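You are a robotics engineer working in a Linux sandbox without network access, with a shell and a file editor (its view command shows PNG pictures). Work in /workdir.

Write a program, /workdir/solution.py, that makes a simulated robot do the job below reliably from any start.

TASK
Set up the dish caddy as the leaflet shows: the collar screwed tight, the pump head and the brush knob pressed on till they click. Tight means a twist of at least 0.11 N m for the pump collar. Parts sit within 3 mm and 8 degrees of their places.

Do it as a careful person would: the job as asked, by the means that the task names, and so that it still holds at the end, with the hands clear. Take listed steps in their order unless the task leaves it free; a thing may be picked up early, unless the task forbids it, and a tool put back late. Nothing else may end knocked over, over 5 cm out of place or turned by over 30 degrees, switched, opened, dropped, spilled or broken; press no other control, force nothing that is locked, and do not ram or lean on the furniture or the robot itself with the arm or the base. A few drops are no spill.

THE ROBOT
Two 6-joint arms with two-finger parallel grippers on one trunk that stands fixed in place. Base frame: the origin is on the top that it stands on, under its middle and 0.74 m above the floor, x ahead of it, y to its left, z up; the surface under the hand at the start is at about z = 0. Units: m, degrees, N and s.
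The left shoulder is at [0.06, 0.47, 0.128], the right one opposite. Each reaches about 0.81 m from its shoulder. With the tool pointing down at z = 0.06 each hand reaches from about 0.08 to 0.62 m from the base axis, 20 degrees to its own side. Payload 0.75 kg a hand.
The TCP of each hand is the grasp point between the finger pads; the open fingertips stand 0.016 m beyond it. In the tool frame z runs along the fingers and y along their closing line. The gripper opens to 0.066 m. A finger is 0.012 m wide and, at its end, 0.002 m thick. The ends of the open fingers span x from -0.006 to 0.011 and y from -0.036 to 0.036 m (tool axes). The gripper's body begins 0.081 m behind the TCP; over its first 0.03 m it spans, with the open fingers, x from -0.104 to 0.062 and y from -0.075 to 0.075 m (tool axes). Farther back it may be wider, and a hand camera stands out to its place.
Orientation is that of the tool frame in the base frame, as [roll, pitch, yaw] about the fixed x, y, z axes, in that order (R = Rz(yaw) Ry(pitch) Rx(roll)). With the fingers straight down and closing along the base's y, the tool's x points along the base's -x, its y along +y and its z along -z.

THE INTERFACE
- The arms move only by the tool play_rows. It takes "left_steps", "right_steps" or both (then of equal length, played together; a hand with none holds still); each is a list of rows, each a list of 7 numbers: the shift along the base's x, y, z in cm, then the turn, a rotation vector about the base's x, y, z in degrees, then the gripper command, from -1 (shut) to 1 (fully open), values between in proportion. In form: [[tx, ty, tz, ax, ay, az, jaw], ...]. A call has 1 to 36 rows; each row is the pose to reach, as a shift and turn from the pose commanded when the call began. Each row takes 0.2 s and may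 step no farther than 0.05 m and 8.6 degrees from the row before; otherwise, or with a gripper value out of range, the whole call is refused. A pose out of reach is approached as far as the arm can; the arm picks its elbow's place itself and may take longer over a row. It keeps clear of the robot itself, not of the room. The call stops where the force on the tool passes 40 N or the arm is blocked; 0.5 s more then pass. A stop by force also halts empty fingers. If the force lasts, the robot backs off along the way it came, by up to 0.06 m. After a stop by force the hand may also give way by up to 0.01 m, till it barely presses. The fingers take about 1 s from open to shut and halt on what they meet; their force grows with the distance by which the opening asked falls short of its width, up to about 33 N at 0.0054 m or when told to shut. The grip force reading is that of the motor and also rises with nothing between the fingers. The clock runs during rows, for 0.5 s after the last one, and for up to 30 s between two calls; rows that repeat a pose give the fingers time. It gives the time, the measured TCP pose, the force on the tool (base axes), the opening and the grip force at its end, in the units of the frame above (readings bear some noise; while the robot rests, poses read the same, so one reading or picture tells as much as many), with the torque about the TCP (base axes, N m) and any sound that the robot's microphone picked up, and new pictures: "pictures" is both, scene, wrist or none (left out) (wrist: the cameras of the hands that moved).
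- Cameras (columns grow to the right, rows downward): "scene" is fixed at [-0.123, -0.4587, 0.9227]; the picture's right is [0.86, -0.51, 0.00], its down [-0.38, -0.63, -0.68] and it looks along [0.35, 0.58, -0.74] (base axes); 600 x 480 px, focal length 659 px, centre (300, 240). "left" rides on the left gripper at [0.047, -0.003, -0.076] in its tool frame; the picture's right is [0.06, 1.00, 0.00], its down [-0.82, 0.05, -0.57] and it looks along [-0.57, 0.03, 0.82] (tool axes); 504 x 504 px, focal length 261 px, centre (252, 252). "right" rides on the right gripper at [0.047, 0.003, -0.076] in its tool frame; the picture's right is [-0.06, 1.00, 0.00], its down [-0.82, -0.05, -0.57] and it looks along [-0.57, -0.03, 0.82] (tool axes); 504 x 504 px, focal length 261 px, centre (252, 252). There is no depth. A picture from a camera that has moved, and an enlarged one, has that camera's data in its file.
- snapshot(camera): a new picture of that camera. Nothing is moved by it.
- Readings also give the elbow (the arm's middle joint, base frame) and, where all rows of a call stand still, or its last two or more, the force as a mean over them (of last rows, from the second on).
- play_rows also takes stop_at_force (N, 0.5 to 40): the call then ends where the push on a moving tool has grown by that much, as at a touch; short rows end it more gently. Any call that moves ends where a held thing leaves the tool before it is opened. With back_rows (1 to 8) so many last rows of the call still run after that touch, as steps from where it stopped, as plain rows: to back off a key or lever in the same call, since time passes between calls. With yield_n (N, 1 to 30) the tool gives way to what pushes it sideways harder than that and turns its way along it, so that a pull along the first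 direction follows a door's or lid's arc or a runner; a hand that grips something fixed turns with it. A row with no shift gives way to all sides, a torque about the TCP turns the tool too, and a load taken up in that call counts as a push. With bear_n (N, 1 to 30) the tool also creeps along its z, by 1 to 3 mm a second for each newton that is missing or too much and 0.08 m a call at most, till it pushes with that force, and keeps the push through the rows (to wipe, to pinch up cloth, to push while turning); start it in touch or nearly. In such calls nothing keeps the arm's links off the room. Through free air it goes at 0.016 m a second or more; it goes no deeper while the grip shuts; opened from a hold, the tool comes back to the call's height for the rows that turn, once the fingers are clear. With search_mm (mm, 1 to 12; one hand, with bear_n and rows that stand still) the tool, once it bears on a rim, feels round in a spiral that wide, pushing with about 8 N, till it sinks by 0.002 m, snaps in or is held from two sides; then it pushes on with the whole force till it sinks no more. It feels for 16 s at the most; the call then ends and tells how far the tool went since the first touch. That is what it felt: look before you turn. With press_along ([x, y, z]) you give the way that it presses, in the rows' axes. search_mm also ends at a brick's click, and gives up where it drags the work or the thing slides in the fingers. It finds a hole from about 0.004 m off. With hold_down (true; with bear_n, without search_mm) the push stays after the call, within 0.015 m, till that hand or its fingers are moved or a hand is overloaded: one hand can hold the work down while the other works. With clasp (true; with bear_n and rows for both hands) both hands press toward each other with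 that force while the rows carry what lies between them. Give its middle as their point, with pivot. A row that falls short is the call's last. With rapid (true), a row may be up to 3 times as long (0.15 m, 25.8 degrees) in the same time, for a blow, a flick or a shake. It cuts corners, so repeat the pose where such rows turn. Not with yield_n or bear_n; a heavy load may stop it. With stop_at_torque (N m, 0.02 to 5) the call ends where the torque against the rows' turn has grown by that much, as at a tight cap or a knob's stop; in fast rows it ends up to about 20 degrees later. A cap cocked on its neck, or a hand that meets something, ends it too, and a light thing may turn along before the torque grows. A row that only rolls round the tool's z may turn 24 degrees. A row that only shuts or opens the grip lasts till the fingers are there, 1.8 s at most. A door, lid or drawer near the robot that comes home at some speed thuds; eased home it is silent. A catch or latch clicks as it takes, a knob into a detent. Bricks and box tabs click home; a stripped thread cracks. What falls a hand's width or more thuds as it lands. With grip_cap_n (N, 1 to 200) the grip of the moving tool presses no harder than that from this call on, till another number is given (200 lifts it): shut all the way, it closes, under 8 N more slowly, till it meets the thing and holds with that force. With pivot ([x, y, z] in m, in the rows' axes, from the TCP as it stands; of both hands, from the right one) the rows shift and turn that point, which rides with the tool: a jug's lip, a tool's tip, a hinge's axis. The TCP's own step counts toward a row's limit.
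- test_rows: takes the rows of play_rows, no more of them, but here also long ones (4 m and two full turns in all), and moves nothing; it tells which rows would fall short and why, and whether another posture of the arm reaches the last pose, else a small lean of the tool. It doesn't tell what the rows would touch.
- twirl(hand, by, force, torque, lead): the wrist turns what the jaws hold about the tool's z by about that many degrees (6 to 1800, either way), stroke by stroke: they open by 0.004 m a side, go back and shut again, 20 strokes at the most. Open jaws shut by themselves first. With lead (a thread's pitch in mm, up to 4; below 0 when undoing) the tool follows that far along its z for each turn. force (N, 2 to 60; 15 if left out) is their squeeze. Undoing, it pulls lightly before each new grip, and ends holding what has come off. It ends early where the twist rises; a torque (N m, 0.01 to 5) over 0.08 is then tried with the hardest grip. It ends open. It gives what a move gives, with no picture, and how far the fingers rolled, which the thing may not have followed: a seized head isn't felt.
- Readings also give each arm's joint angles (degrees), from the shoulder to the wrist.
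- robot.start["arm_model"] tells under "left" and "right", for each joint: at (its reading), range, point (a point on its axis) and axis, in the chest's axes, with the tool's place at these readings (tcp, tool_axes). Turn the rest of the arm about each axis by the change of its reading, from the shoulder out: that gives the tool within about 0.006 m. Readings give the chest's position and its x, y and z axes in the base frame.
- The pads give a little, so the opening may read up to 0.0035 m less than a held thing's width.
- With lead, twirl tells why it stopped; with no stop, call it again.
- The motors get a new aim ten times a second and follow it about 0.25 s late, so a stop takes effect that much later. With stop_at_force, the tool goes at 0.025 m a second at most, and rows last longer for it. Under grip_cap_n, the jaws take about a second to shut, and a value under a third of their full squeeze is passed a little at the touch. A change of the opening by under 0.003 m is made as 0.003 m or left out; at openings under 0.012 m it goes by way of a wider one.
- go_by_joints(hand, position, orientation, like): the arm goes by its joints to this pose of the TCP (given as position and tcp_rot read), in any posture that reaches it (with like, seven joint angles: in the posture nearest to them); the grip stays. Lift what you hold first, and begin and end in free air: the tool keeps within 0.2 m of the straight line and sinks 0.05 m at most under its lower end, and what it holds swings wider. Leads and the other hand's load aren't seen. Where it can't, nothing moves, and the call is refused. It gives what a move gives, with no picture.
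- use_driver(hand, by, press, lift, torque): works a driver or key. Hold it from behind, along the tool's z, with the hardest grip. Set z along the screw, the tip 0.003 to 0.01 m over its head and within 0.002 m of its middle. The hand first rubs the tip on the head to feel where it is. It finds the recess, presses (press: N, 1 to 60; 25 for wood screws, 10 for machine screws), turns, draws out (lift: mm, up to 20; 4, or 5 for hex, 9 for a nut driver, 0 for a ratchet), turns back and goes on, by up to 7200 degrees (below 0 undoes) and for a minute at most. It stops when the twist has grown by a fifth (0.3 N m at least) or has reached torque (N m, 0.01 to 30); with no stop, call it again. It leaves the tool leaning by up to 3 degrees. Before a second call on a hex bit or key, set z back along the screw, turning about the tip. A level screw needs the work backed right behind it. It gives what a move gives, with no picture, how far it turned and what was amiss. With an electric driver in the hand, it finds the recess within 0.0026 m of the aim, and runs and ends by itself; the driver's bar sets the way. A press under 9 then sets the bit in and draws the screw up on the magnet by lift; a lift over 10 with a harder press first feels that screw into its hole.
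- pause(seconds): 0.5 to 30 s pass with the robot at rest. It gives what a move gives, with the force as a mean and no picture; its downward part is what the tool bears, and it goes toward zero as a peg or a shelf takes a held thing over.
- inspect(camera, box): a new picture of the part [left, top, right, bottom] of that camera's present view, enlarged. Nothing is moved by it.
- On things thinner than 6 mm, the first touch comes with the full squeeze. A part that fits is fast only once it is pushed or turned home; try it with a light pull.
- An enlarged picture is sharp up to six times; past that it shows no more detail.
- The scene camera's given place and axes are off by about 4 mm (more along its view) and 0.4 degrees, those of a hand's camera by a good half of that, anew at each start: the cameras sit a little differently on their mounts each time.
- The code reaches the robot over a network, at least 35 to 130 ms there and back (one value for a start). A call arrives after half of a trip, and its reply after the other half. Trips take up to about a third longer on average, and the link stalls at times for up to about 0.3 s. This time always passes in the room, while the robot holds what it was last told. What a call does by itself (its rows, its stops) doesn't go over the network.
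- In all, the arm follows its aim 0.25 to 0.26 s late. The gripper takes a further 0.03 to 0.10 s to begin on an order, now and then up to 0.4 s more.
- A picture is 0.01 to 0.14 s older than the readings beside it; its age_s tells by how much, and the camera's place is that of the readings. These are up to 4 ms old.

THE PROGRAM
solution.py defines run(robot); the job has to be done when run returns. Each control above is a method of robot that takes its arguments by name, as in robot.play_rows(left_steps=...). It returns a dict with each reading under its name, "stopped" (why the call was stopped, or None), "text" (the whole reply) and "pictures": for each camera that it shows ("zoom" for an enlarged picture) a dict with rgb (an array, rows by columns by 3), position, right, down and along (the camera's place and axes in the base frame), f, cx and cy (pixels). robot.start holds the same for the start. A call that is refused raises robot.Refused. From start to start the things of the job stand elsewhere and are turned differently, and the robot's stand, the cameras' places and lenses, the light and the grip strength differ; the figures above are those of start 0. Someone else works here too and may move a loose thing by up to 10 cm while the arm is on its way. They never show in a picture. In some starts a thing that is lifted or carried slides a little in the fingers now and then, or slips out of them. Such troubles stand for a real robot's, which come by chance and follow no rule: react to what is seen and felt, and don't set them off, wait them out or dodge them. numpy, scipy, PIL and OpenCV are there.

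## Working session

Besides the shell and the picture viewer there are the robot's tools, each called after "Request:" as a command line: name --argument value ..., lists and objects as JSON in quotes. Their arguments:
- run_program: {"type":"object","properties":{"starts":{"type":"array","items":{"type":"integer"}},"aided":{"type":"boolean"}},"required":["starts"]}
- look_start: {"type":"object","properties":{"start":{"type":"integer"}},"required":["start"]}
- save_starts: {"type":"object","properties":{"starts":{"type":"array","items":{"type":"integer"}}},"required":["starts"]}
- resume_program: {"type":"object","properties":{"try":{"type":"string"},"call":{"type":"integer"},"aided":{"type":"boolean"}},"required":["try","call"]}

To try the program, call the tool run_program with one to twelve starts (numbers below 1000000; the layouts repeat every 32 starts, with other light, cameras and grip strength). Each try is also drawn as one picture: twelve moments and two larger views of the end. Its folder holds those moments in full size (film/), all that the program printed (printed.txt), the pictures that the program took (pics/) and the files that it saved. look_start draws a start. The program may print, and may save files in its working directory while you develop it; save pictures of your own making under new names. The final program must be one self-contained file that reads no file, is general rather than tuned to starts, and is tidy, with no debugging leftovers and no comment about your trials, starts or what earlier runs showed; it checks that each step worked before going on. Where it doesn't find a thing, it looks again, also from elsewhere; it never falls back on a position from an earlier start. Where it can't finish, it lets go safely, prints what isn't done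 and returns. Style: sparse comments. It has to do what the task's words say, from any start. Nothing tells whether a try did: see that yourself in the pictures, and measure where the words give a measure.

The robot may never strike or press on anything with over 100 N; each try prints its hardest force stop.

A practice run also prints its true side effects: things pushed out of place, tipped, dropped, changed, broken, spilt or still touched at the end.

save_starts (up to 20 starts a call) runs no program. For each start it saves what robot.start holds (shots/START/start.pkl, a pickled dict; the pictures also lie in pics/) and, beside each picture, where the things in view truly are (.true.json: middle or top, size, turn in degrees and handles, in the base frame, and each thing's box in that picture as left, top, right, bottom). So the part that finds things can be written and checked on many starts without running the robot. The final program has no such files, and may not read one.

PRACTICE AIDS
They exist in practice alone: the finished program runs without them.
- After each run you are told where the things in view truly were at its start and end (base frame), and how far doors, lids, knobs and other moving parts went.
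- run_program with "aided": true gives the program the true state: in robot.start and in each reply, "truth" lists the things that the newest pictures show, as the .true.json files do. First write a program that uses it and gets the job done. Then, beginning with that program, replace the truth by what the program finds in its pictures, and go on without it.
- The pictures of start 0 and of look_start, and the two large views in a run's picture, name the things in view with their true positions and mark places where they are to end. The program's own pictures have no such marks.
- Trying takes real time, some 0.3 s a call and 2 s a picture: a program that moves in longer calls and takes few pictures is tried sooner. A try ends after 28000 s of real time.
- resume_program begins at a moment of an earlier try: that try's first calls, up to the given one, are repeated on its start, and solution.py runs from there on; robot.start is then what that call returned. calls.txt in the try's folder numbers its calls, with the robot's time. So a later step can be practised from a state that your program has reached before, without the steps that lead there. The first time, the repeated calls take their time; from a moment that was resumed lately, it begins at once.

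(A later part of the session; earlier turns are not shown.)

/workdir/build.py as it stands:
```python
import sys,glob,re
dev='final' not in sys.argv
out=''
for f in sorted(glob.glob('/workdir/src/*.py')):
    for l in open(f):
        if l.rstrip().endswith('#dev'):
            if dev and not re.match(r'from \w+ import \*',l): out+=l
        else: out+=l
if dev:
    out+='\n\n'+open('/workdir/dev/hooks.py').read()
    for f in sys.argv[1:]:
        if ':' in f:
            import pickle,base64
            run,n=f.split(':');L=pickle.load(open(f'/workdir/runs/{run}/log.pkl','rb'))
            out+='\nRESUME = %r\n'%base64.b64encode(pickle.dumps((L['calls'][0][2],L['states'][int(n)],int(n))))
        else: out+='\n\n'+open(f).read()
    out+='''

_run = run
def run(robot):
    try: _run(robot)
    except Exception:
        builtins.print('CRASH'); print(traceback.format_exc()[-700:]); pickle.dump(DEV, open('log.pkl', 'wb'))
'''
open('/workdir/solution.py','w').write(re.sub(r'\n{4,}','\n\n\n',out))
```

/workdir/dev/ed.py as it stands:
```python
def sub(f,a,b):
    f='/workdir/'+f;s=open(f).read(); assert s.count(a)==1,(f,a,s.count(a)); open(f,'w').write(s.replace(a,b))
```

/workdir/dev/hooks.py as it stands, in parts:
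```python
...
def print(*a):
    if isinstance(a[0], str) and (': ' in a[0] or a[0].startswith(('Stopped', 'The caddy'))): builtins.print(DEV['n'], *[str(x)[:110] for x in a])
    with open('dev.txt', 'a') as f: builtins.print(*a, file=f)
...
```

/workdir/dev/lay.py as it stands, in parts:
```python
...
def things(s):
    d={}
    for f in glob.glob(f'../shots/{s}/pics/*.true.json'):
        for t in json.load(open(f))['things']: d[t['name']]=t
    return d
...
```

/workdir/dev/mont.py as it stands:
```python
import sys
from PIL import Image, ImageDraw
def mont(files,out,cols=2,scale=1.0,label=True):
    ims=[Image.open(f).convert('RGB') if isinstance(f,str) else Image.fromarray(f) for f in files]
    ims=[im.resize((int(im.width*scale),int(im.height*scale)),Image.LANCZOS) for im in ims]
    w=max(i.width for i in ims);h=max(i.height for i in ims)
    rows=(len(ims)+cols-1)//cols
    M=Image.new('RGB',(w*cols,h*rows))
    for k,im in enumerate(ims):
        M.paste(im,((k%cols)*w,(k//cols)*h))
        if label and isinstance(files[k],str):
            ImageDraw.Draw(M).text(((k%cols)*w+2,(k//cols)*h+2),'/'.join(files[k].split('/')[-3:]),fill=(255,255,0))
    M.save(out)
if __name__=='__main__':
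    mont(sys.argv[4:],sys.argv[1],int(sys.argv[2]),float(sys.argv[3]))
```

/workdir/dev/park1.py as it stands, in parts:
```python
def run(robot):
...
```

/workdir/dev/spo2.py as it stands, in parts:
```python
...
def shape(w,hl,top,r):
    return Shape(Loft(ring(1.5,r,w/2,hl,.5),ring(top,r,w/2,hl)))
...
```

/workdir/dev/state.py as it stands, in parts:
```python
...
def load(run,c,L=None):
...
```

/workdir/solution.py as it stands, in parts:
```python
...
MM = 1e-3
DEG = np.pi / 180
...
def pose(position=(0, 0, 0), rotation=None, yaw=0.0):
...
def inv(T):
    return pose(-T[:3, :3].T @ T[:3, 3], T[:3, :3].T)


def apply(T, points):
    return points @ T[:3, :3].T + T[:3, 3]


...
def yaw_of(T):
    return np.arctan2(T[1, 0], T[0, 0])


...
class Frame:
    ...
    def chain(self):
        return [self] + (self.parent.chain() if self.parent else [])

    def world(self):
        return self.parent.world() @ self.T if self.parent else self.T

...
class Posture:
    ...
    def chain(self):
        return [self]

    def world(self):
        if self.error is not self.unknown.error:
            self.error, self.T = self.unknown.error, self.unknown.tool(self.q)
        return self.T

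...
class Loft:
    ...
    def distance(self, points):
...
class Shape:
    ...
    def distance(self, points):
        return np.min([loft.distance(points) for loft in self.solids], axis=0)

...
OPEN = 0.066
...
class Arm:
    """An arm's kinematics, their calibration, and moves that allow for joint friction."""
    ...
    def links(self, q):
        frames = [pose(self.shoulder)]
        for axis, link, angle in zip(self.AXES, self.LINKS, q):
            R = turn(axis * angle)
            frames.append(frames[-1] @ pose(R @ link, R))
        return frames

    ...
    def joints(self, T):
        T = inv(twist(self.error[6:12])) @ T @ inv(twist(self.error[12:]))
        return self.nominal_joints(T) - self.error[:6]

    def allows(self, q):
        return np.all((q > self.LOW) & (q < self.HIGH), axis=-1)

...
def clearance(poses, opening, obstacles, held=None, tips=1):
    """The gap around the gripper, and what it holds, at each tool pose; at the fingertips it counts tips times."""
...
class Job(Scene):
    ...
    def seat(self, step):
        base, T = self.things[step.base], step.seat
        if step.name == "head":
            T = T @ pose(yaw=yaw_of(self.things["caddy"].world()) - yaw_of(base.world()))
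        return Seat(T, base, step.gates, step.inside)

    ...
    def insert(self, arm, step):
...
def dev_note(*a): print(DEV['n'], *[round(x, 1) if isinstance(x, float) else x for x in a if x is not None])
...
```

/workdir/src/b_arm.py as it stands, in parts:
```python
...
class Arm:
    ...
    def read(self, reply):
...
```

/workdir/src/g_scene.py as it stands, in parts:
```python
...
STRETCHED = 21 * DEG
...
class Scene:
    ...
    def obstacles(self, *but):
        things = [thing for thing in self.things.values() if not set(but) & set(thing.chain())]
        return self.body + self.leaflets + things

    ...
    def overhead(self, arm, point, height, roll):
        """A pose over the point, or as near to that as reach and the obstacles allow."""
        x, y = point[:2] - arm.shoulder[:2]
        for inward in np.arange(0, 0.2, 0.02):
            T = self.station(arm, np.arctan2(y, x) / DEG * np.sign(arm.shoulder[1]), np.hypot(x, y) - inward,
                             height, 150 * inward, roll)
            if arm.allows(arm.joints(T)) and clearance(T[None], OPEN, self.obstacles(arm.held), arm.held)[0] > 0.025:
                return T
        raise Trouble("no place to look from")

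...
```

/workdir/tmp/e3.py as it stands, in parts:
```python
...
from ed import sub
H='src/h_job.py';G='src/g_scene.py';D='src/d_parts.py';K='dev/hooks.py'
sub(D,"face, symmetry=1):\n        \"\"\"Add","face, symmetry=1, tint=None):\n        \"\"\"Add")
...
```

Request:
run_program --starts '[274]'

```text
start 274: the program ran to its end; ended at 7 s after 2 calls; force stops 0; side effects: none; picture: runs/040_start274/film.png
truly, at the start (base frame, m): stoneware caddy middle [0.404, 0.138, 0.017], turned -111.0 degrees; amber soap bottle middle [0.346, 0.434, 0.052], turned -36.0 degrees; soap pump middle [0.335, 0.331, 0.068], turned -115.0 degrees; drip cup middle [0.256, 0.451, 0.013], turned 108.0 degrees; pot brush middle [0.299, -0.016, 0.023], turned 117.0 degrees; sponge basket middle [0.148, 0.028, 0.023], turned 176.0 degrees; dry orange sponge middle [0.427, -0.015, 0.036], turned 73.0 degrees; pump collar middle [0.106, 0.223, 0.008], turned -112.0 degrees; pump head middle [0.234, 0.17, 0.009], turned -65.0 degrees; brush knob middle [0.274, 0.101, 0.014], turned -30.0 degrees; bean hopper middle [0.265, -0.115, 0.017], turned -90.0 degrees; knurled grind nut middle [0.35, -0.12, 0.005], turned -90.0 degrees; burr shaft middle [0.415, -0.13, 0.052], turned -90.0 degrees; mill case middle [0.365, -0.24, 0.037], turned -90.0 degrees; grounds drawer middle [0.245, -0.242, 0.018], turned 0.0 degrees; wooden pump holder middle [0.335, 0.331, 0.023], turned -115.0 degrees
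truly, at the end (base frame, m): stoneware caddy middle [0.404, 0.138, 0.017], turned -111.0 degrees; amber soap bottle middle [0.346, 0.434, 0.052], turned -36.0 degrees; soap pump middle [0.335, 0.331, 0.068], turned -115.0 degrees; drip cup middle [0.256, 0.451, 0.013], turned 108.0 degrees; pot brush middle [0.299, -0.016, 0.023], turned 117.0 degrees; sponge basket middle [0.148, 0.028, 0.023], turned 176.0 degrees; dry orange sponge middle [0.427, -0.015, 0.036], turned 73.0 degrees; pump collar middle [0.106, 0.223, 0.008], turned -112.0 degrees; pump head middle [0.234, 0.17, 0.009], turned -65.0 degrees; brush knob middle [0.274, 0.101, 0.014], turned -30.0 degrees; mill crank middle [0.255, -0.377, 0.019], turned -90.0 degrees; shaft bridge middle [0.325, -0.37, 0.008], turned -90.0 degrees; burr ring middle [0.405, -0.365, 0.012], turned -90.0 degrees; wooden pump holder middle [0.335, 0.331, 0.023], turned -115.0 degrees; mill case middle [0.365, -0.24, 0.037], turned -90.0 degrees; grounds drawer middle [0.245, -0.242, 0.018], turned 0.0 degrees
start [64.3, 53.1, 0.0, 9.5, 0.1, 120.3, 64.1] [ 64.3  52.1  11.3   0.  119.5  64.1] [0.2909, 0.0094, 0.1991]
stations [array([ 64.,  33.,  31.,   0., 105.,  64.]), array([  0., -16.,  93.,   0., 103.,   0.]), array([  0., -16.,  93.,   0., 103.,   0.])]
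now [0.0, -14.9, 0.0, 92.9, 0.0, 102.7, 0.2] [ -0.1 -14.9  92.8   0.  102.8   0.1] [0.3317, -0.4702, 0.296] [13.0, 0.6, 8.2]
{}
```

```bash
cd /workdir && python3 - <<'EOF'
import pickle,numpy as np
L=pickle.load(open('/workdir/runs/035_start204/log.pkl','rb'))
e=np.array([c[2]['left_joint angles'][3] for c in L['calls']]); k=e.argmin()
for i in range(k-3,k+4): c=L['calls'][i]; print(i,c[0],len(c[1].get('left_steps',[])),c[2]['left_joint angles'],c[2]['left_position'],c[2]['stopped'])
import subprocess
print(subprocess.run(f"awk '$1>={k-8} && $1<={k+4}' /workdir/runs/035_start204/dev.txt | cut -c1-150 | head -20",shell=True,capture_output=True,text=True).stdout)
EOF
```

```text
320 play_rows 21 [55.4, 52.4, 0.0, 16.0, -1.8, 112.7, 97.1] [0.3765, 0.0212, 0.175] None
321 play_rows 1 [55.4, 52.4, 0.0, 15.9, -1.8, 112.7, 97.1] [0.3766, 0.0211, 0.1749] None
322 play_rows 36 [55.4, 52.4, 0.0, 14.8, -2.1, 113.1, 97.3] [0.3773, 0.0214, 0.1801] None
323 play_rows 2 [55.4, 52.9, 0.0, 13.8, -2.1, 113.7, 97.3] [0.3771, 0.0217, 0.1805] None
324 play_rows 14 [54.8, 34.3, 0.0, 48.7, 0.0, 95.2, 97.8] [0.3612, 0.0431, 0.179] None
325 play_rows 1 [54.8, 34.3, 0.0, 48.8, 0.0, 95.1, 97.8] [0.3611, 0.0432, 0.1791] None
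326 play_rows 32 [55.3, 33.5, 0.0, 51.4, -1.8, 91.1, -2.1] [0.3655, 0.0393, 0.1731] None
318   maybe basket 0 38 [380.4  26.4]
318   maybe basket 0 28 [376.5  25. ]
318   maybe basket 0 22 [362.6  44.2]
318   maybe basket 0 21 [482.5 -28.8]
318   maybe basket 0 23 [391.   42.3]
318   maybe basket 1 53 [380.9  39. ]
318   maybe basket 1 49 [380.3  21.8]
318   maybe basket 1 45 [369.5  41.7]
318   maybe basket 1 42 [380.8  51.7]
318   maybe basket 1 42 [369.   28.3]
318   maybe basket 2 59 [375.9  25. ]
318   maybe basket 2 53 [377.6  25.2]
318   maybe basket 2 40 [361.9  40.1]
318   maybe basket 2 38 [391.1  38.9]
318   maybe basket 2 35 [390.2   9.7]
318   maybe basket 3 56 [371.1  26.1]
318   maybe basket 3 52 [372.5  25. ]
318   maybe basket 3 42 [362.1  44. ]
318   maybe basket 3 31 [390.    7.4]
318   maybe basket 3 33 [406.7 151.5]
```

```bash
cd /workdir && cat > tmp/e1.py <<'EOF'
import sys; sys.path.insert(0,'dev')
from ed import sub
sub('src/g_scene.py','''            if arm.allows(arm.joints(T)) and clearance(T[None], OPEN, self.obstacles(arm.held), arm.held)[0] > 0.025:
                return T
''','''            q, gap = arm.joints(T), clearance(T[None], OPEN, self.obstacles(arm.held), arm.held)[0]
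            if arm.allows(q) and q[2] > 1.5 * STRETCHED and gap > 0.025:
                return T
''')
EOF
python3 tmp/e1.py && python3 build.py final && python3 - <<'EOF'
import solution as S, pickle, numpy as np
class R: start=pickle.load(open('/workdir/shots/0/start.pkl','rb'))
a=S.Arm(R,'left')
for q0 in ([55,52.4,16,0,112.7,97],[64,53.1,9.5,0,120.3,64],[55,62,14,0,104,0]):
    q0=np.radians(q0); q1=q0.copy(); q1[[1,2,4]]=np.radians([-8,84,104])
    print([round(a.links(q0+(q1-q0)*t)[-1][2,3],3) for t in np.linspace(0,1,9)])
EOF
```

```text
[np.float64(0.174), np.float64(0.204), np.float64(0.231), np.float64(0.255), np.float64(0.275), np.float64(0.29), np.float64(0.3), np.float64(0.306), np.float64(0.306)]
[np.float64(0.198), np.float64(0.226), np.float64(0.25), np.float64(0.271), np.float64(0.288), np.float64(0.3), np.float64(0.307), np.float64(0.309), np.float64(0.306)]
[np.float64(0.088), np.float64(0.132), np.float64(0.172), np.float64(0.209), np.float64(0.241), np.float64(0.267), np.float64(0.286), np.float64(0.3), np.float64(0.306)]
```

```bash
cd /workdir && python3 build.py final && python3 -c "import solution" && cp solution.py tmp/final_v10.py && rm -rf tmp/src_v10 && cp -r src tmp/src_v10
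```

```text
(no output)
```

Request:
run_program --starts '[274,278,279,280,281,282,283,284,285,286,287]'

```text
start 274: the program ran to its end; ended at 690 s after 384 calls; force stops 0; side effects: none; picture: runs/041_start274/film.png
truly, at the start (base frame, m): stoneware caddy middle [0.404, 0.138, 0.017], turned -111.0 degrees; amber soap bottle middle [0.346, 0.434, 0.052], turned -36.0 degrees; soap pump middle [0.335, 0.331, 0.068], turned -115.0 degrees; drip cup middle [0.256, 0.451, 0.013], turned 108.0 degrees; pot brush middle [0.299, -0.016, 0.023], turned 117.0 degrees; sponge basket middle [0.148, 0.028, 0.023], turned 176.0 degrees; dry orange sponge middle [0.427, -0.015, 0.036], turned 73.0 degrees; pump collar middle [0.106, 0.223, 0.008], turned -112.0 degrees; pump head middle [0.234, 0.17, 0.009], turned -65.0 degrees; brush knob middle [0.274, 0.101, 0.014], turned -30.0 degrees; bean hopper middle [0.265, -0.115, 0.017], turned -90.0 degrees; knurled grind nut middle [0.35, -0.12, 0.005], turned -90.0 degrees; burr shaft middle [0.415, -0.13, 0.052], turned -90.0 degrees; mill case middle [0.365, -0.24, 0.037], turned -90.0 degrees; grounds drawer middle [0.245, -0.242, 0.018], turned 0.0 degrees; wooden pump holder middle [0.335, 0.331, 0.023], turned -115.0 degrees
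truly, at the end (base frame, m): stoneware caddy middle [0.405, 0.137, 0.017], turned -112.0 degrees; amber soap bottle middle [0.428, 0.196, 0.058], turned -113.0 degrees; soap pump middle [0.429, 0.196, 0.079], turned -121.0 degrees; drip cup middle [0.402, 0.134, 0.033], turned 35.0 degrees; pot brush middle [0.403, 0.134, 0.046], turned -25.0 degrees; sponge basket middle [0.38, 0.073, 0.029], turned -112.0 degrees; dry orange sponge middle [0.381, 0.073, 0.045], turned 68.0 degrees; pump collar middle [0.428, 0.196, 0.106], turned -85.0 degrees; pump head middle [0.417, 0.201, 0.138], turned -111.0 degrees; brush knob middle [0.403, 0.134, 0.073], turned 92.0 degrees; mill crank middle [0.255, -0.377, 0.019], turned -90.0 degrees; shaft bridge middle [0.325, -0.37, 0.008], turned -90.0 degrees; wooden pump holder middle [0.335, 0.331, 0.023], turned -115.0 degrees; burr ring middle [0.405, -0.365, 0.012], turned -90.0 degrees; mill case middle [0.365, -0.24, 0.037], turned -90.0 degrees; grounds drawer middle [0.245, -0.242, 0.018], turned 0.0 degrees
The caddy is set up.

start 278: the program ran to its end; ended at 718 s after 388 calls; force stops 0; side effects: none; picture: runs/041_start278/film.png
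truly, at the start (base frame, m): stoneware caddy middle [0.377, 0.15, 0.017], turned -94.0 degrees; amber soap bottle middle [0.253, 0.228, 0.052], turned 20.0 degrees; soap pump middle [0.276, 0.309, 0.068], turned -126.0 degrees; drip cup middle [0.186, 0.077, 0.013], turned 117.0 degrees; pot brush middle [0.128, 0.211, 0.023], turned -142.0 degrees; sponge basket middle [0.275, 0.059, 0.023], turned 171.0 degrees; dry orange sponge middle [0.185, -0.029, 0.036], turned 65.0 degrees; pump collar middle [0.208, 0.363, 0.008], turned 77.0 degrees; pump head middle [0.393, 0.321, 0.009], turned -87.0 degrees; brush knob middle [0.331, -0.06, 0.014], turned -129.0 degrees; burr ring middle [0.355, -0.415, 0.012], turned -90.0 degrees; shaft bridge middle [0.275, -0.42, 0.008], turned -90.0 degrees; mill case middle [0.315, -0.29, 0.037], turned -90.0 degrees; mill crank middle [0.205, -0.427, 0.019], turned -90.0 degrees; coffee mill leaflet middle [0.564, -0.29, 0.133], turned -90.0 degrees; wooden pump holder middle [0.276, 0.309, 0.023], turned -126.0 degrees
truly, at the end (base frame, m): stoneware caddy middle [0.378, 0.149, 0.017], turned -94.0 degrees; amber soap bottle middle [0.383, 0.212, 0.058], turned -4.0 degrees; soap pump middle [0.383, 0.213, 0.079], turned -134.0 degrees; drip cup middle [0.378, 0.145, 0.033], turned 136.0 degrees; pot brush middle [0.378, 0.146, 0.046], turned -119.0 degrees; sponge basket middle [0.373, 0.081, 0.029], turned -94.0 degrees; dry orange sponge middle [0.373, 0.081, 0.045], turned 86.0 degrees; pump collar middle [0.383, 0.212, 0.106], turned 60.0 degrees; pump head middle [0.371, 0.213, 0.138], turned -93.0 degrees; brush knob middle [0.378, 0.146, 0.073], turned -4.0 degrees; burr ring middle [0.355, -0.415, 0.012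], turned -90.0 degrees; shaft bridge middle [0.275, -0.42, 0.008], turned -90.0 degrees; mill crank middle [0.205, -0.427, 0.019], turned -90.0 degrees; mill case middle [0.315, -0.29, 0.037], turned -90.0 degrees; wooden pump holder middle [0.276, 0.309, 0.023], turned -126.0 degrees; coarse strainer middle [0.25, 0.67, 0.019], turned -90.0 degrees
The caddy is set up.

start 279: the program ran to its end; ended at 741 s after 413 calls; force stops 0; side effects: none; picture: runs/041_start279/film.png
truly, at the start (base frame, m): stoneware caddy middle [0.361, 0.218, 0.017], turned -88.0 degrees; amber soap bottle middle [0.259, 0.298, 0.052], turned -166.0 degrees; soap pump middle [0.402, 0.399, 0.068], turned -97.0 degrees; drip cup middle [0.261, 0.209, 0.013], turned -100.0 degrees; pot brush middle [0.212, 0.442, 0.023], turned 158.0 degrees; sponge basket middle [0.179, -0.028, 0.023], turned 124.0 degrees; dry orange sponge middle [0.428, -0.063, 0.036], turned 55.0 degrees; pump collar middle [0.473, 0.328, 0.008], turned 51.0 degrees; pump head middle [0.193, 0.111, 0.009], turned -161.0 degrees; brush knob middle [0.351, 0.049, 0.014], turned 33.0 degrees; burr ring middle [0.405, -0.365, 0.012], turned -90.0 degrees; shaft bridge middle [0.325, -0.37, 0.008], turned -90.0 degrees; mill case middle [0.365, -0.24, 0.037], turned -90.0 degrees; coffee mill leaflet middle [0.614, -0.24, 0.133], turned -90.0 degrees; grounds drawer middle [0.245, -0.242, 0.018], turned 0.0 degrees; wooden pump holder middle [0.402, 0.399, 0.023], turned -97.0 degrees
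truly, at the end (base frame, m): stoneware caddy middle [0.362, 0.218, 0.017], turned -88.0 degrees; amber soap bottle middle [0.361, 0.281, 0.058], turned -88.0 degrees; soap pump middle [0.36, 0.281, 0.079], turned -109.0 degrees; drip cup middle [0.363, 0.213, 0.033], turned -64.0 degrees; pot brush middle [0.362, 0.213, 0.046], turned 120.0 degrees; sponge basket middle [0.365, 0.149, 0.029], turned -88.0 degrees; dry orange sponge middle [0.363, 0.149, 0.045], turned 91.0 degrees; pump collar middle [0.361, 0.281, 0.106], turned -39.0 degrees; pump head middle [0.348, 0.281, 0.139], turned -88.0 degrees; brush knob middle [0.362, 0.213, 0.073], turned 174.0 degrees; wooden pump holder middle [0.401, 0.398, 0.023], turned -97.0 degrees; mill crank middle [0.255, -0.377, 0.019], turned -90.0 degrees; shaft bridge middle [0.325, -0.37, 0.008], turned -90.0 degrees; burr ring middle [0.405, -0.365, 0.012], turned -90.0 degrees; mill case middle [0.365, -0.24, 0.037], turned -90.0 degrees; grounds drawer middle [0.245, -0.242, 0.018], turned 0.0 degrees
The caddy is set up.

start 280: the program ran to its end; ended at 710 s after 381 calls; force stops 0; side effects: none; picture: runs/041_start280/film.png
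truly, at the start (base frame, m): stoneware caddy middle [0.324, 0.164, 0.017], turned 33.0 degrees; amber soap bottle middle [0.399, 0.335, 0.052], turned -164.0 degrees; soap pump middle [0.327, 0.403, 0.068], turned -86.0 degrees; drip cup middle [0.23, 0.45, 0.013], turned 59.0 degrees; pot brush middle [0.229, 0.001, 0.023], turned 104.0 degrees; sponge basket middle [0.088, 0.283, 0.023], turned -122.0 degrees; dry orange sponge middle [0.303, -0.039, 0.036], turned -169.0 degrees; pump collar middle [0.315, 0.318, 0.008], turned -155.0 degrees; pump head middle [0.211, 0.293, 0.009], turned 62.0 degrees; brush knob middle [0.115, 0.04, 0.014], turned 18.0 degrees; burr ring middle [0.355, -0.415, 0.012], turned -90.0 degrees; wooden pump holder middle [0.327, 0.403, 0.023], turned -86.0 degrees; mill case middle [0.315, -0.29, 0.037], turned -90.0 degrees; coffee mill leaflet middle [0.564, -0.29, 0.133], turned -90.0 degrees; grounds drawer middle [0.195, -0.292, 0.018], turned 0.0 degrees; burr shaft middle [0.365, -0.18, 0.052], turned -90.0 degrees
truly, at the end (base frame, m): stoneware caddy middle [0.324, 0.163, 0.017], turned 33.0 degrees; amber soap bottle middle [0.271, 0.128, 0.058], turned -147.0 degrees; soap pump middle [0.271, 0.128, 0.079], turned -132.0 degrees; drip cup middle [0.328, 0.165, 0.033], turned 77.0 degrees; pot brush middle [0.328, 0.165, 0.046], turned 24.0 degrees; sponge basket middle [0.381, 0.2, 0.029], turned -146.0 degrees; dry orange sponge middle [0.382, 0.2, 0.045], turned -147.0 degrees; pump collar middle [0.271, 0.128, 0.106], turned 167.0 degrees; pump head middle [0.278, 0.118, 0.138], turned 34.0 degrees; brush knob middle [0.328, 0.165, 0.073], turned 16.0 degrees; wooden pump holder middle [0.328, 0.403, 0.023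], turned -86.0 degrees; burr ring middle [0.355, -0.415, 0.012], turned -90.0 degrees; shaft bridge middle [0.275, -0.42, 0.008], turned -90.0 degrees; mill case middle [0.315, -0.29, 0.037], turned -90.0 degrees; coarse strainer middle [0.25, 0.67, 0.019], turned -90.0 degrees; coffee mill leaflet middle [0.564, -0.29, 0.133], turned -90.0 degrees
The caddy is set up.

start 281: the program ran to its end; ended at 751 s after 409 calls; force stops 0; side effects: none; picture: runs/041_start281/film.png
truly, at the start (base frame, m): stoneware caddy middle [0.357, 0.128, 0.017], turned -58.0 degrees; amber soap bottle middle [0.372, 0.309, 0.052], turned 97.0 degrees; soap pump middle [0.307, 0.399, 0.068], turned -90.0 degrees; drip cup middle [0.058, 0.142, 0.013], turned -142.0 degrees; pot brush middle [0.213, 0.114, 0.023], turned 103.0 degrees; sponge basket middle [0.182, -0.052, 0.023], turned -50.0 degrees; dry orange sponge middle [0.403, -0.047, 0.036], turned 95.0 degrees; pump head middle [0.205, 0.248, 0.009], turned -78.0 degrees; brush knob middle [0.317, -0.062, 0.014], turned 12.0 degrees; bean hopper middle [0.215, -0.165, 0.017], turned -90.0 degrees; knurled grind nut middle [0.3, -0.17, 0.005], turned -90.0 degrees; burr shaft middle [0.365, -0.18, 0.052], turned -90.0 degrees; wooden pump holder middle [0.307, 0.399, 0.023], turned -90.0 degrees; mill case middle [0.315, -0.29, 0.037], turned -90.0 degrees; dish caddy leaflet middle [0.564, 0.16, 0.133], turned -90.0 degrees; grounds drawer middle [0.195, -0.292, 0.018], turned 0.0 degrees
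truly, at the end (base frame, m): stoneware caddy middle [0.358, 0.128, 0.017], turned -58.0 degrees; amber soap bottle middle [0.324, 0.182, 0.058], turned 122.0 degrees; soap pump middle [0.325, 0.182, 0.079], turned -133.0 degrees; drip cup middle [0.36, 0.124, 0.033], turned -116.0 degrees; pot brush middle [0.36, 0.124, 0.046], turned 178.0 degrees; sponge basket middle [0.394, 0.07, 0.029], turned 122.0 degrees; dry orange sponge middle [0.394, 0.071, 0.045], turned 122.0 degrees; pump collar middle [0.324, 0.182, 0.106], turned -166.0 degrees; pump head middle [0.314, 0.175, 0.138], turned -58.0 degrees; brush knob middle [0.36, 0.124, 0.073], turned 151.0 degrees; wooden pump holder middle [0.308, 0.399, 0.023], turned -90.0 degrees; burr ring middle [0.355, -0.415, 0.012], turned -90.0 degrees; shaft bridge middle [0.275, -0.42, 0.008], turned -90.0 degrees; mill crank middle [0.205, -0.427, 0.019], turned -90.0 degrees; mill case middle [0.315, -0.29, 0.037], turned -90.0 degrees; coarse strainer middle [0.25, 0.67, 0.019], turned -90.0 degrees
The caddy is set up.

start 282: the program ran to its end; ended at 729 s after 391 calls; force stops 0; side effects: none; picture: runs/041_start282/film.png
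truly, at the start (base frame, m): stoneware caddy middle [0.369, 0.162, 0.017], turned 74.0 degrees; amber soap bottle middle [0.403, 0.331, 0.052], turned -29.0 degrees; soap pump middle [0.243, 0.287, 0.068], turned -68.0 degrees; drip cup middle [0.194, 0.119, 0.013], turned 157.0 degrees; pot brush middle [0.101, 0.108, 0.023], turned -81.0 degrees; sponge basket middle [0.343, 0.002, 0.023], turned -82.0 degrees; dry orange sponge middle [0.186, 0.01, 0.036], turned -79.0 degrees; pump collar middle [0.375, 0.435, 0.008], turned 28.0 degrees; pump head middle [0.253, 0.471, 0.009], turned -143.0 degrees; brush knob middle [0.259, 0.369, 0.014], turned 99.0 degrees; burr ring middle [0.355, -0.415, 0.012], turned -90.0 degrees; shaft bridge middle [0.275, -0.42, 0.008], turned -90.0 degrees; mill case middle [0.315, -0.29, 0.037], turned -90.0 degrees; wooden pump holder middle [0.243, 0.287, 0.023], turned -68.0 degrees; mill crank middle [0.205, -0.427, 0.019], turned -90.0 degrees; coffee mill leaflet middle [0.564, -0.29, 0.133], turned -90.0 degrees
truly, at the end (base frame, m): stoneware caddy middle [0.37, 0.161, 0.017], turned 74.0 degrees; amber soap bottle middle [0.352, 0.099, 0.058], turned -106.0 degrees; soap pump middle [0.352, 0.099, 0.079], turned -64.0 degrees; drip cup middle [0.371, 0.164, 0.033], turned -95.0 degrees; pot brush middle [0.371, 0.164, 0.046], turned 34.0 degrees; sponge basket middle [0.389, 0.226, 0.029], turned -106.0 degrees; dry orange sponge middle [0.388, 0.227, 0.045], turned 73.0 degrees; pump collar middle [0.352, 0.099, 0.106], turned -23.0 degrees; pump head middle [0.363, 0.095, 0.139], turned 74.0 degrees; brush knob middle [0.371, 0.164, 0.073], turned 24.0 degrees; burr ring middle [0.355, -0.415, 0.012], turned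 -90.0 degrees; shaft bridge middle [0.275, -0.42, 0.008], turned -90.0 degrees; mill crank middle [0.205, -0.427, 0.019], turned -90.0 degrees; mill case middle [0.315, -0.29, 0.037], turned -90.0 degrees; wooden pump holder middle [0.243, 0.286, 0.023], turned -68.0 degrees; coarse strainer middle [0.25, 0.67, 0.019], turned -90.0 degrees
The caddy is set up.

start 283: the program ran to its end; ended at 739 s after 375 calls; force stops 0; side effects: none; picture: runs/041_start283/film.png
truly, at the start (base frame, m): stoneware caddy middle [0.343, 0.196, 0.017], turned 72.0 degrees; amber soap bottle middle [0.207, 0.438, 0.052], turned 7.0 degrees; soap pump middle [0.354, 0.384, 0.068], turned -76.0 degrees; drip cup middle [0.14, 0.354, 0.013], turned -76.0 degrees; pot brush middle [0.364, -0.005, 0.023], turned -81.0 degrees; sponge basket middle [0.107, 0.197, 0.023], turned -111.0 degrees; dry orange sponge middle [0.264, 0.034, 0.036], turned 110.0 degrees; pump collar middle [0.358, 0.457, 0.008], turned 108.0 degrees; pump head middle [0.427, 0.384, 0.009], turned -111.0 degrees; brush knob middle [0.434, 0.007, 0.014], turned -64.0 degrees; wooden pump holder middle [0.354, 0.384, 0.023], turned -76.0 degrees; burr ring middle [0.405, -0.365, 0.012], turned -90.0 degrees; shaft bridge middle [0.325, -0.37, 0.008], turned -90.0 degrees; mill case middle [0.365, -0.24, 0.037], turned -90.0 degrees; dish caddy leaflet middle [0.592, 0.24, 0.133], turned -94.0 degrees; coffee mill leaflet middle [0.614, -0.24, 0.133], turned -90.0 degrees
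truly, at the end (base frame, m): stoneware caddy middle [0.343, 0.195, 0.017], turned 72.0 degrees; amber soap bottle middle [0.324, 0.133, 0.058], turned -108.0 degrees; soap pump middle [0.324, 0.133, 0.079], turned -109.0 degrees; drip cup middle [0.345, 0.198, 0.033], turned 7.0 degrees; pot brush middle [0.345, 0.197, 0.046], turned -130.0 degrees; sponge basket middle [0.365, 0.259, 0.029], turned -108.0 degrees; dry orange sponge middle [0.365, 0.259, 0.045], turned -108.0 degrees; pump collar middle [0.324, 0.133, 0.106], turned 4.0 degrees; pump head middle [0.336, 0.129, 0.138], turned 72.0 degrees; brush knob middle [0.345, 0.197, 0.073], turned -79.0 degrees; wooden pump holder middle [0.354, 0.384, 0.023], turned -76.0 degrees; mill crank middle [0.255, -0.377, 0.019], turned -90.0 degrees; shaft bridge middle [0.325, -0.37, 0.008], turned -90.0 degrees; burr ring middle [0.405, -0.365, 0.012], turned -90.0 degrees; mill case middle [0.365, -0.24, 0.037], turned -90.0 degrees; grounds drawer middle [0.245, -0.242, 0.018], turned 0.0 degrees
The caddy is set up.

start 284: the program ran to its end; ended at 701 s after 377 calls; force stops 0; side effects: none; picture: runs/041_start284/film.png
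truly, at the start (base frame, m): stoneware caddy middle [0.284, 0.17, 0.017], turned 167.0 degrees; amber soap bottle middle [0.276, 0.439, 0.052], turned 161.0 degrees; soap pump middle [0.225, 0.287, 0.068], turned -111.0 degrees; drip cup middle [0.093, 0.276, 0.013], turned 21.0 degrees; pot brush middle [0.045, 0.114, 0.023], turned -3.0 degrees; sponge basket middle [0.291, 0.032, 0.023], turned 34.0 degrees; dry orange sponge middle [0.192, -0.065, 0.036], turned -177.0 degrees; pump collar middle [0.081, 0.002, 0.008], turned -8.0 degrees; pump head middle [0.319, 0.324, 0.009], turned -114.0 degrees; brush knob middle [0.389, -0.02, 0.014], turned 168.0 degrees; burr ring middle [0.355, -0.415, 0.012], turned -90.0 degrees; shaft bridge middle [0.275, -0.42, 0.008], turned -90.0 degrees; mill case middle [0.315, -0.29, 0.037], turned -90.0 degrees; coffee mill leaflet middle [0.564, -0.29, 0.133], turned -90.0 degrees; mill crank middle [0.205, -0.427, 0.019], turned -90.0 degrees; wooden pump holder middle [0.225, 0.286, 0.023], turned -111.0 degrees
truly, at the end (base frame, m): stoneware caddy middle [0.285, 0.169, 0.017], turned 167.0 degrees; amber soap bottle middle [0.347, 0.153, 0.058], turned 167.0 degrees; soap pump middle [0.348, 0.153, 0.079], turned -113.0 degrees; drip cup middle [0.281, 0.169, 0.033], turned -62.0 degrees; pot brush middle [0.281, 0.17, 0.046], turned -156.0 degrees; sponge basket middle [0.218, 0.186, 0.029], turned -13.0 degrees; dry orange sponge middle [0.218, 0.186, 0.045], turned 165.0 degrees; pump collar middle [0.347, 0.153, 0.106], turned -64.0 degrees; pump head middle [0.351, 0.166, 0.138], turned 167.0 degrees; brush knob middle [0.281, 0.17, 0.073], turned -174.0 degrees; burr ring middle [0.355, -0.415, 0.012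], turned -90.0 degrees; shaft bridge middle [0.275, -0.42, 0.008], turned -90.0 degrees; mill crank middle [0.205, -0.427, 0.019], turned -90.0 degrees; mill case middle [0.315, -0.29, 0.037], turned -90.0 degrees; wooden pump holder middle [0.225, 0.287, 0.023], turned -111.0 degrees; coarse strainer middle [0.25, 0.67, 0.019], turned -90.0 degrees
The caddy is set up.

start 285: the program ran to its end; ended at 652 s after 353 calls; force stops 0; side effects: none; picture: runs/041_start285/film.png
truly, at the start (base frame, m): stoneware caddy middle [0.305, 0.143, 0.017], turned -91.0 degrees; amber soap bottle middle [0.325, 0.309, 0.052], turned 150.0 degrees; soap pump middle [0.392, 0.391, 0.068], turned -76.0 degrees; drip cup middle [0.158, 0.156, 0.013], turned 128.0 degrees; pot brush middle [0.16, -0.04, 0.023], turned 1.0 degrees; sponge basket middle [0.41, 0.157, 0.023], turned -157.0 degrees; dry orange sponge middle [0.334, -0.023, 0.036], turned 132.0 degrees; pump collar middle [0.115, 0.251, 0.008], turned -12.0 degrees; pump head middle [0.012, 0.268, 0.009], turned 141.0 degrees; brush knob middle [0.076, 0.069, 0.014], turned 76.0 degrees; burr ring middle [0.355, -0.415, 0.012], turned -90.0 degrees; shaft bridge middle [0.275, -0.42, 0.008], turned -90.0 degrees; mill case middle [0.315, -0.29, 0.037], turned -90.0 degrees; wooden pump holder middle [0.392, 0.391, 0.023], turned -76.0 degrees; coffee mill leaflet middle [0.564, -0.29, 0.133], turned -90.0 degrees; mill crank middle [0.205, -0.427, 0.019], turned -90.0 degrees
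truly, at the end (base frame, m): stoneware caddy middle [0.306, 0.143, 0.017], turned -91.0 degrees; amber soap bottle middle [0.308, 0.206, 0.058], turned 179.0 degrees; soap pump middle [0.308, 0.206, 0.079], turned -110.0 degrees; drip cup middle [0.307, 0.138, 0.033], turned 134.0 degrees; pot brush middle [0.307, 0.138, 0.046], turned 165.0 degrees; sponge basket middle [0.305, 0.074, 0.029], turned -91.0 degrees; dry orange sponge middle [0.305, 0.074, 0.045], turned -91.0 degrees; pump collar middle [0.308, 0.206, 0.106], turned -1.0 degrees; pump head middle [0.295, 0.207, 0.138], turned -91.0 degrees; brush knob middle [0.307, 0.138, 0.073], turned 27.0 degrees; wooden pump holder middle [0.392, 0.391, 0.023], turned -76.0 degrees; burr ring middle [0.355, -0.415, 0.012], turned -90.0 degrees; shaft bridge middle [0.275, -0.42, 0.008], turned -90.0 degrees; mill crank middle [0.205, -0.427, 0.019], turned -90.0 degrees; mill case middle [0.315, -0.29, 0.037], turned -90.0 degrees; coarse strainer middle [0.25, 0.67, 0.019], turned -90.0 degrees
The caddy is set up.

start 286: the program ran to its end; ended at 690 s after 376 calls; force stops 0; side effects: none; picture: runs/041_start286/film.png
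truly, at the start (base frame, m): stoneware caddy middle [0.267, 0.13, 0.017], turned -100.0 degrees; amber soap bottle middle [0.234, 0.384, 0.052], turned 61.0 degrees; soap pump middle [0.322, 0.398, 0.068], turned -78.0 degrees; drip cup middle [0.389, 0.12, 0.013], turned 56.0 degrees; pot brush middle [0.267, -0.019, 0.023], turned -27.0 degrees; sponge basket middle [0.133, 0.074, 0.023], turned -21.0 degrees; dry orange sponge middle [0.141, -0.078, 0.036], turned -154.0 degrees; pump collar middle [0.396, 0.333, 0.008], turned 32.0 degrees; pump head middle [0.11, 0.316, 0.009], turned -124.0 degrees; brush knob middle [0.2, 0.283, 0.014], turned -175.0 degrees; burr ring middle [0.355, -0.415, 0.012], turned -90.0 degrees; wooden pump holder middle [0.322, 0.398, 0.023], turned -78.0 degrees; mill case middle [0.315, -0.29, 0.037], turned -90.0 degrees; coffee mill leaflet middle [0.564, -0.29, 0.133], turned -90.0 degrees; grounds drawer middle [0.195, -0.292, 0.018], turned 0.0 degrees; dish caddy leaflet middle [0.557, 0.218, 0.133], turned -90.0 degrees
truly, at the end (base frame, m): stoneware caddy middle [0.267, 0.129, 0.017], turned -100.0 degrees; amber soap bottle middle [0.279, 0.192, 0.058], turned 80.0 degrees; soap pump middle [0.279, 0.192, 0.079], turned -121.0 degrees; drip cup middle [0.267, 0.125, 0.033], turned 73.0 degrees; pot brush middle [0.267, 0.125, 0.046], turned 164.0 degrees; sponge basket middle [0.255, 0.062, 0.029], turned 80.0 degrees; dry orange sponge middle [0.255, 0.063, 0.045], turned -100.0 degrees; pump collar middle [0.279, 0.192, 0.106], turned 60.0 degrees; pump head middle [0.267, 0.194, 0.139], turned -100.0 degrees; brush knob middle [0.267, 0.125, 0.073], turned -50.0 degrees; wooden pump holder middle [0.322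, 0.398, 0.023], turned -78.0 degrees; burr ring middle [0.355, -0.415, 0.012], turned -90.0 degrees; shaft bridge middle [0.275, -0.42, 0.008], turned -90.0 degrees; mill case middle [0.315, -0.29, 0.037], turned -90.0 degrees; coarse strainer middle [0.25, 0.67, 0.019], turned -90.0 degrees; coffee mill leaflet middle [0.564, -0.29, 0.133], turned -90.0 degrees
The caddy is set up.

start 287: the program ran to its end; ended at 837 s after 443 calls; force stops 0; side effects: none; picture: runs/041_start287/film.png
truly, at the start (base frame, m): stoneware caddy middle [0.307, 0.19, 0.017], turned 84.0 degrees; amber soap bottle middle [0.395, 0.436, 0.052], turned 164.0 degrees; soap pump middle [0.315, 0.389, 0.068], turned -80.0 degrees; drip cup middle [0.45, 0.088, 0.013], turned 33.0 degrees; pot brush middle [0.176, 0.022, 0.023], turned -160.0 degrees; sponge basket middle [0.316, -0.02, 0.023], turned 91.0 degrees; dry orange sponge middle [0.448, -0.056, 0.036], turned -118.0 degrees; pump collar middle [0.451, 0.194, 0.008], turned -17.0 degrees; pump head middle [0.251, 0.454, 0.009], turned -112.0 degrees; brush knob middle [0.2, 0.132, 0.014], turned 25.0 degrees; burr ring middle [0.405, -0.415, 0.012], turned -90.0 degrees; shaft bridge middle [0.325, -0.42, 0.008], turned -90.0 degrees; mill case middle [0.365, -0.29, 0.037], turned -90.0 degrees; coffee mill leaflet middle [0.614, -0.29, 0.133], turned -90.0 degrees; grounds drawer middle [0.245, -0.292, 0.018], turned 0.0 degrees; wooden pump holder middle [0.315, 0.389, 0.023], turned -80.0 degrees
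truly, at the end (base frame, m): stoneware caddy middle [0.307, 0.189, 0.017], turned 84.0 degrees; amber soap bottle middle [0.301, 0.125, 0.058], turned 84.0 degrees; soap pump middle [0.301, 0.125, 0.079], turned -116.0 degrees; drip cup middle [0.309, 0.193, 0.033], turned -120.0 degrees; pot brush middle [0.309, 0.194, 0.046], turned -152.0 degrees; sponge basket middle [0.315, 0.256, 0.029], turned -96.0 degrees; dry orange sponge middle [0.315, 0.256, 0.045], turned -96.0 degrees; pump collar middle [0.301, 0.125, 0.106], turned 16.0 degrees; pump head middle [0.314, 0.124, 0.138], turned 84.0 degrees; brush knob middle [0.309, 0.194, 0.073], turned -63.0 degrees; wooden pump holder middle [0.316, 0.389, 0.023], turned -80.0 degrees; mill crank middle [0.255, -0.427, 0.019], turned -90.0 degrees; shaft bridge middle [0.325, -0.42, 0.008], turned -90.0 degrees; burr ring middle [0.405, -0.415, 0.012], turned -90.0 degrees; mill case middle [0.365, -0.29, 0.037], turned -90.0 degrees; coarse strainer middle [0.3, 0.67, 0.019], turned -90.0 degrees
basket: it has slid in the fingers
The caddy is set up.
```

```bash
cd /workdir && python3 - <<'EOF'
import re
s=open('/workdir/tmp/ends.py').read()
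E='''E={274:((405,137,-112),(428,196,-113),(402,134),(403,134),(380,73,-112),(381,73,68),(417,201,-111)),
278:((378,149,-94),(383,212,-4),(378,145),(378,146),(373,81,-94),(373,81,86),(371,213,-93)),
279:((362,218,-88),(361,281,-88),(363,213),(362,213),(365,149,-88),(363,149,91),(348,281,-88)),
280:((324,163,33),(271,128,-147),(328,165),(328,165),(381,200,-146),(382,200,-147),(278,118,34)),
281:((358,128,-58),(324,182,122),(360,124),(360,124),(394,70,122),(394,71,122),(314,175,-58)),
282:((370,161,74),(352,99,-106),(371,164),(371,164),(389,226,-106),(388,227,73),(363,95,74)),
283:((343,195,72),(324,133,-108),(345,198),(345,197),(365,259,-108),(365,259,-108),(336,129,72)),
284:((285,169,167),(347,153,167),(281,169),(281,170),(218,186,-13),(218,186,165),(351,166,167)),
285:((306,143,-91),(308,206,179),(307,138),(307,138),(305,74,-91),(305,74,-91),(295,207,-91)),
286:((267,129,-100),(279,192,80),(267,125),(267,125),(255,62,80),(255,63,-100),(267,194,-100)),
287:((307,189,84),(301,125,84),(309,193),(309,194),(315,256,-96),(315,256,-96),(314,124,84))}
w='''
s=re.sub(r'E=\{.*\}\nw=',E,s,flags=re.S)
open('/workdir/tmp/ends41.py','w').write(s)
EOF
python3 tmp/ends41.py; python3 dev/mont.py tmp/m.png 4 0.55 $(for n in 274 278 279 280 281 282 283 284 285 286 287; do ls runs/041_start$n/film/* | tail -3 | head -1; done); ls runs/041_start287/film
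```

```text
274 [1.  1.7 0.9 1.1 1.8 0.6] [-1.0, 0.0, 0.0, 1.0]
278 [1.  0.3 1.  0.3 0.3 1.1] [0.0, 0.0, 0.0, 1.0]
279 [1.6 1.3 1.  1.2 1.7 0.7] [0.0, 0.0, -1.0, 0.0]
280 [0.7 0.7 0.7 0.  1.  1. ] [0.0, 1.0, 0.0, 1.0]
281 [0.3 0.6 0.6 0.3 0.7 0.8] [0.0, 0.0, 0.0, 0.0]
282 [0.6 0.9 0.9 0.4 1.  1.6] [0.0, 0.0, -1.0, 0.0]
283 [1.4 1.1 2.  1.2 1.2 1.7] [0.0, 0.0, 0.0, 0.0]
284 [1.6 0.9 0.1 1.9 1.9 1.1] [0.0, 0.0, -2.0, 0.0]
285 [1.3 1.5 1.5 1.  1.  0.3] [0.0, 0.0, 0.0, 0.0]
286 [0.9 0.7 0.7 0.2 1.  1. ] [0.0, 0.0, 0.0, 0.0]
287 [0.8 1.6 1.9 1.1 1.1 1.5] [0.0, 0.0, 0.0, 0.0]
00_0s.png
01_24s.png
02_101s.png
03_127s.png
04_164s.png
05_204s.png
06_268s.png
07_336s.png
08_417s.png
09_527s.png
10_693s.png
11_837s.png
```

```bash
cd /workdir && python3 - <<'EOF'
import pickle,glob,numpy as np
TN={'stoneware caddy':'caddy','amber soap bottle':'bottle','soap pump':'pump','drip cup':'cup','pot brush':'brush','sponge basket':'basket','dry orange sponge':'sponge','pump collar':'collar','pump head':'head','brush knob':'knob','wooden pump holder':'holder'}
n=0
for f in sorted(glob.glob('/workdir/runs/0[123]*/log.pkl')):
    try: L=pickle.load(open(f,'rb'))
    except Exception as e: continue
    if len(L['calls'])<250: continue
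    n+=1
    last={}; touched=set()
    for i,(nm,kw,r) in enumerate(L['calls']):
        for k,p in last.items():
            for side in ('left','right'):
                if np.linalg.norm(np.array(r[side+'_position'])-p)<0.06 and r[side+'_gripper_width']<0.058: touched.add(k)
        for t in r.get('truth',[]):
            k=TN.get(t['name'])
            if not k: continue
            p=np.array(t['centre'])
            if k in last and k not in touched and np.linalg.norm(p-last[k])>0.008: print(f.split('/')[-2],i,k,np.round((p-last[k])*1e3),t['tilt'])
            last[k]=p
print(n,'runs')
EOF
```

```text
Traceback (most recent call last):
  File "<stdin>", line 13, in <module>
KeyError: 'left_position'
```

```bash
cd /workdir && cat > dev/t41.py <<'EOF'
import pickle,glob,numpy as np,sys
TN={'stoneware caddy':'caddy','amber soap bottle':'bottle','soap pump':'pump','drip cup':'cup','pot brush':'brush','sponge basket':'basket','dry orange sponge':'sponge','pump collar':'collar','pump head':'head','brush knob':'knob','wooden pump holder':'holder'}
n=0
for f in sorted(glob.glob(f'/workdir/runs/{sys.argv[1]}*/log.pkl')):
    try: L=pickle.load(open(f,'rb'))
    except Exception as e: continue
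    if len(L['calls'])<250 or 'truth' not in L['calls'][0][2]: continue
    n+=1
    last={}; touched=set()
    for i,(nm,kw,r) in enumerate(L['calls']):
        for k,p in last.items():
            for side in ('left','right'):
                if side+'_position' in r and np.linalg.norm(np.array(r[side+'_position'])-p)<0.06 and r[side+'_gripper_width']<0.058: touched.add(k)
        for t in r.get('truth',[]):
            k=TN.get(t['name'])
            if not k: continue
            p=np.array(t['centre'])
            if k in last and k not in touched and np.linalg.norm(p-last[k])>0.008: print(f.split('/')[-2],i,k,np.round((p-last[k])*1e3),t['tilt'])
            last[k]=p
print(n,'runs')
EOF
python3 dev/t41.py '0[123]' | tail -30
```

```text
010_start2 105 caddy [-12.  -3.   0.] 0
010_start2 112 head [-46.   1.   0.] 0
010_start2 132 head [-11.   3.   0.] 0
027_start106 24 basket [-30.  46.   0.] 0
029_start110 211 cup [-52. -69.   0.] 0
029_start2 65 head [11. -2.  0.] 0
035_start201 221 cup [51. 84.  0.] 0
93 runs
```

```bash
cd /workdir && cat > dev/shift.py <<'EOF'
_take, _put = Job.take_hold, Job.put
SH = dict(done=set(), rng=None)
def _shift(job, root, tag):
    if SH['rng'] is None: SH['rng'] = np.random.default_rng(int(abs(job.left.q.sum()) * 1e6))
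    if tag in SH['done']: return
    SH['done'].add(tag); rng = SH['rng']
    for _ in range(200):
        a, r = rng.uniform(0, 2 * np.pi), rng.uniform(0.04, 0.1)
        p = root.T[:3, 3] + (r * np.cos(a), r * np.sin(a), 0)
        room = min(o.shape.distance(apply(inv(o.world()), p + (0, 0, 0.01))) for o in job.obstacles(root, job.left.held)) - root.shape.radius * (0.7 if root.name == 'caddy' else 1)
        if room > 0.02 and 0.03 < p[0] < 0.45 and -0.06 < p[1] < 0.5 and 0.2 < np.hypot(*(p - job.left.shoulder)[:2]) < 0.52: break
    else: return
    root.T = pose(p, yaw=yaw_of(root.T) + rng.uniform(-20, 20) * DEG)
    dev_note('SHIFTED', root.name, r / MM)
def take_hold(self, arm, step, seat):
    root = self.things[step.name].chain()[-1]
    if root.name != 'caddy': _shift(self, root, root.name)
    return _take(self, arm, step, seat)
def put(self, arm, seat, spin):
    if seat.parent and arm.held.name in ('bottle', 'head', 'basket'): _shift(self, self.things['caddy'], 'caddy' + arm.held.name)
    return _put(self, arm, seat, spin)
Job.take_hold, Job.put = take_hold, put
EOF
python3 build.py dev/shift.py && python3 -c "import solution" && echo ok
```

```text
ok
```

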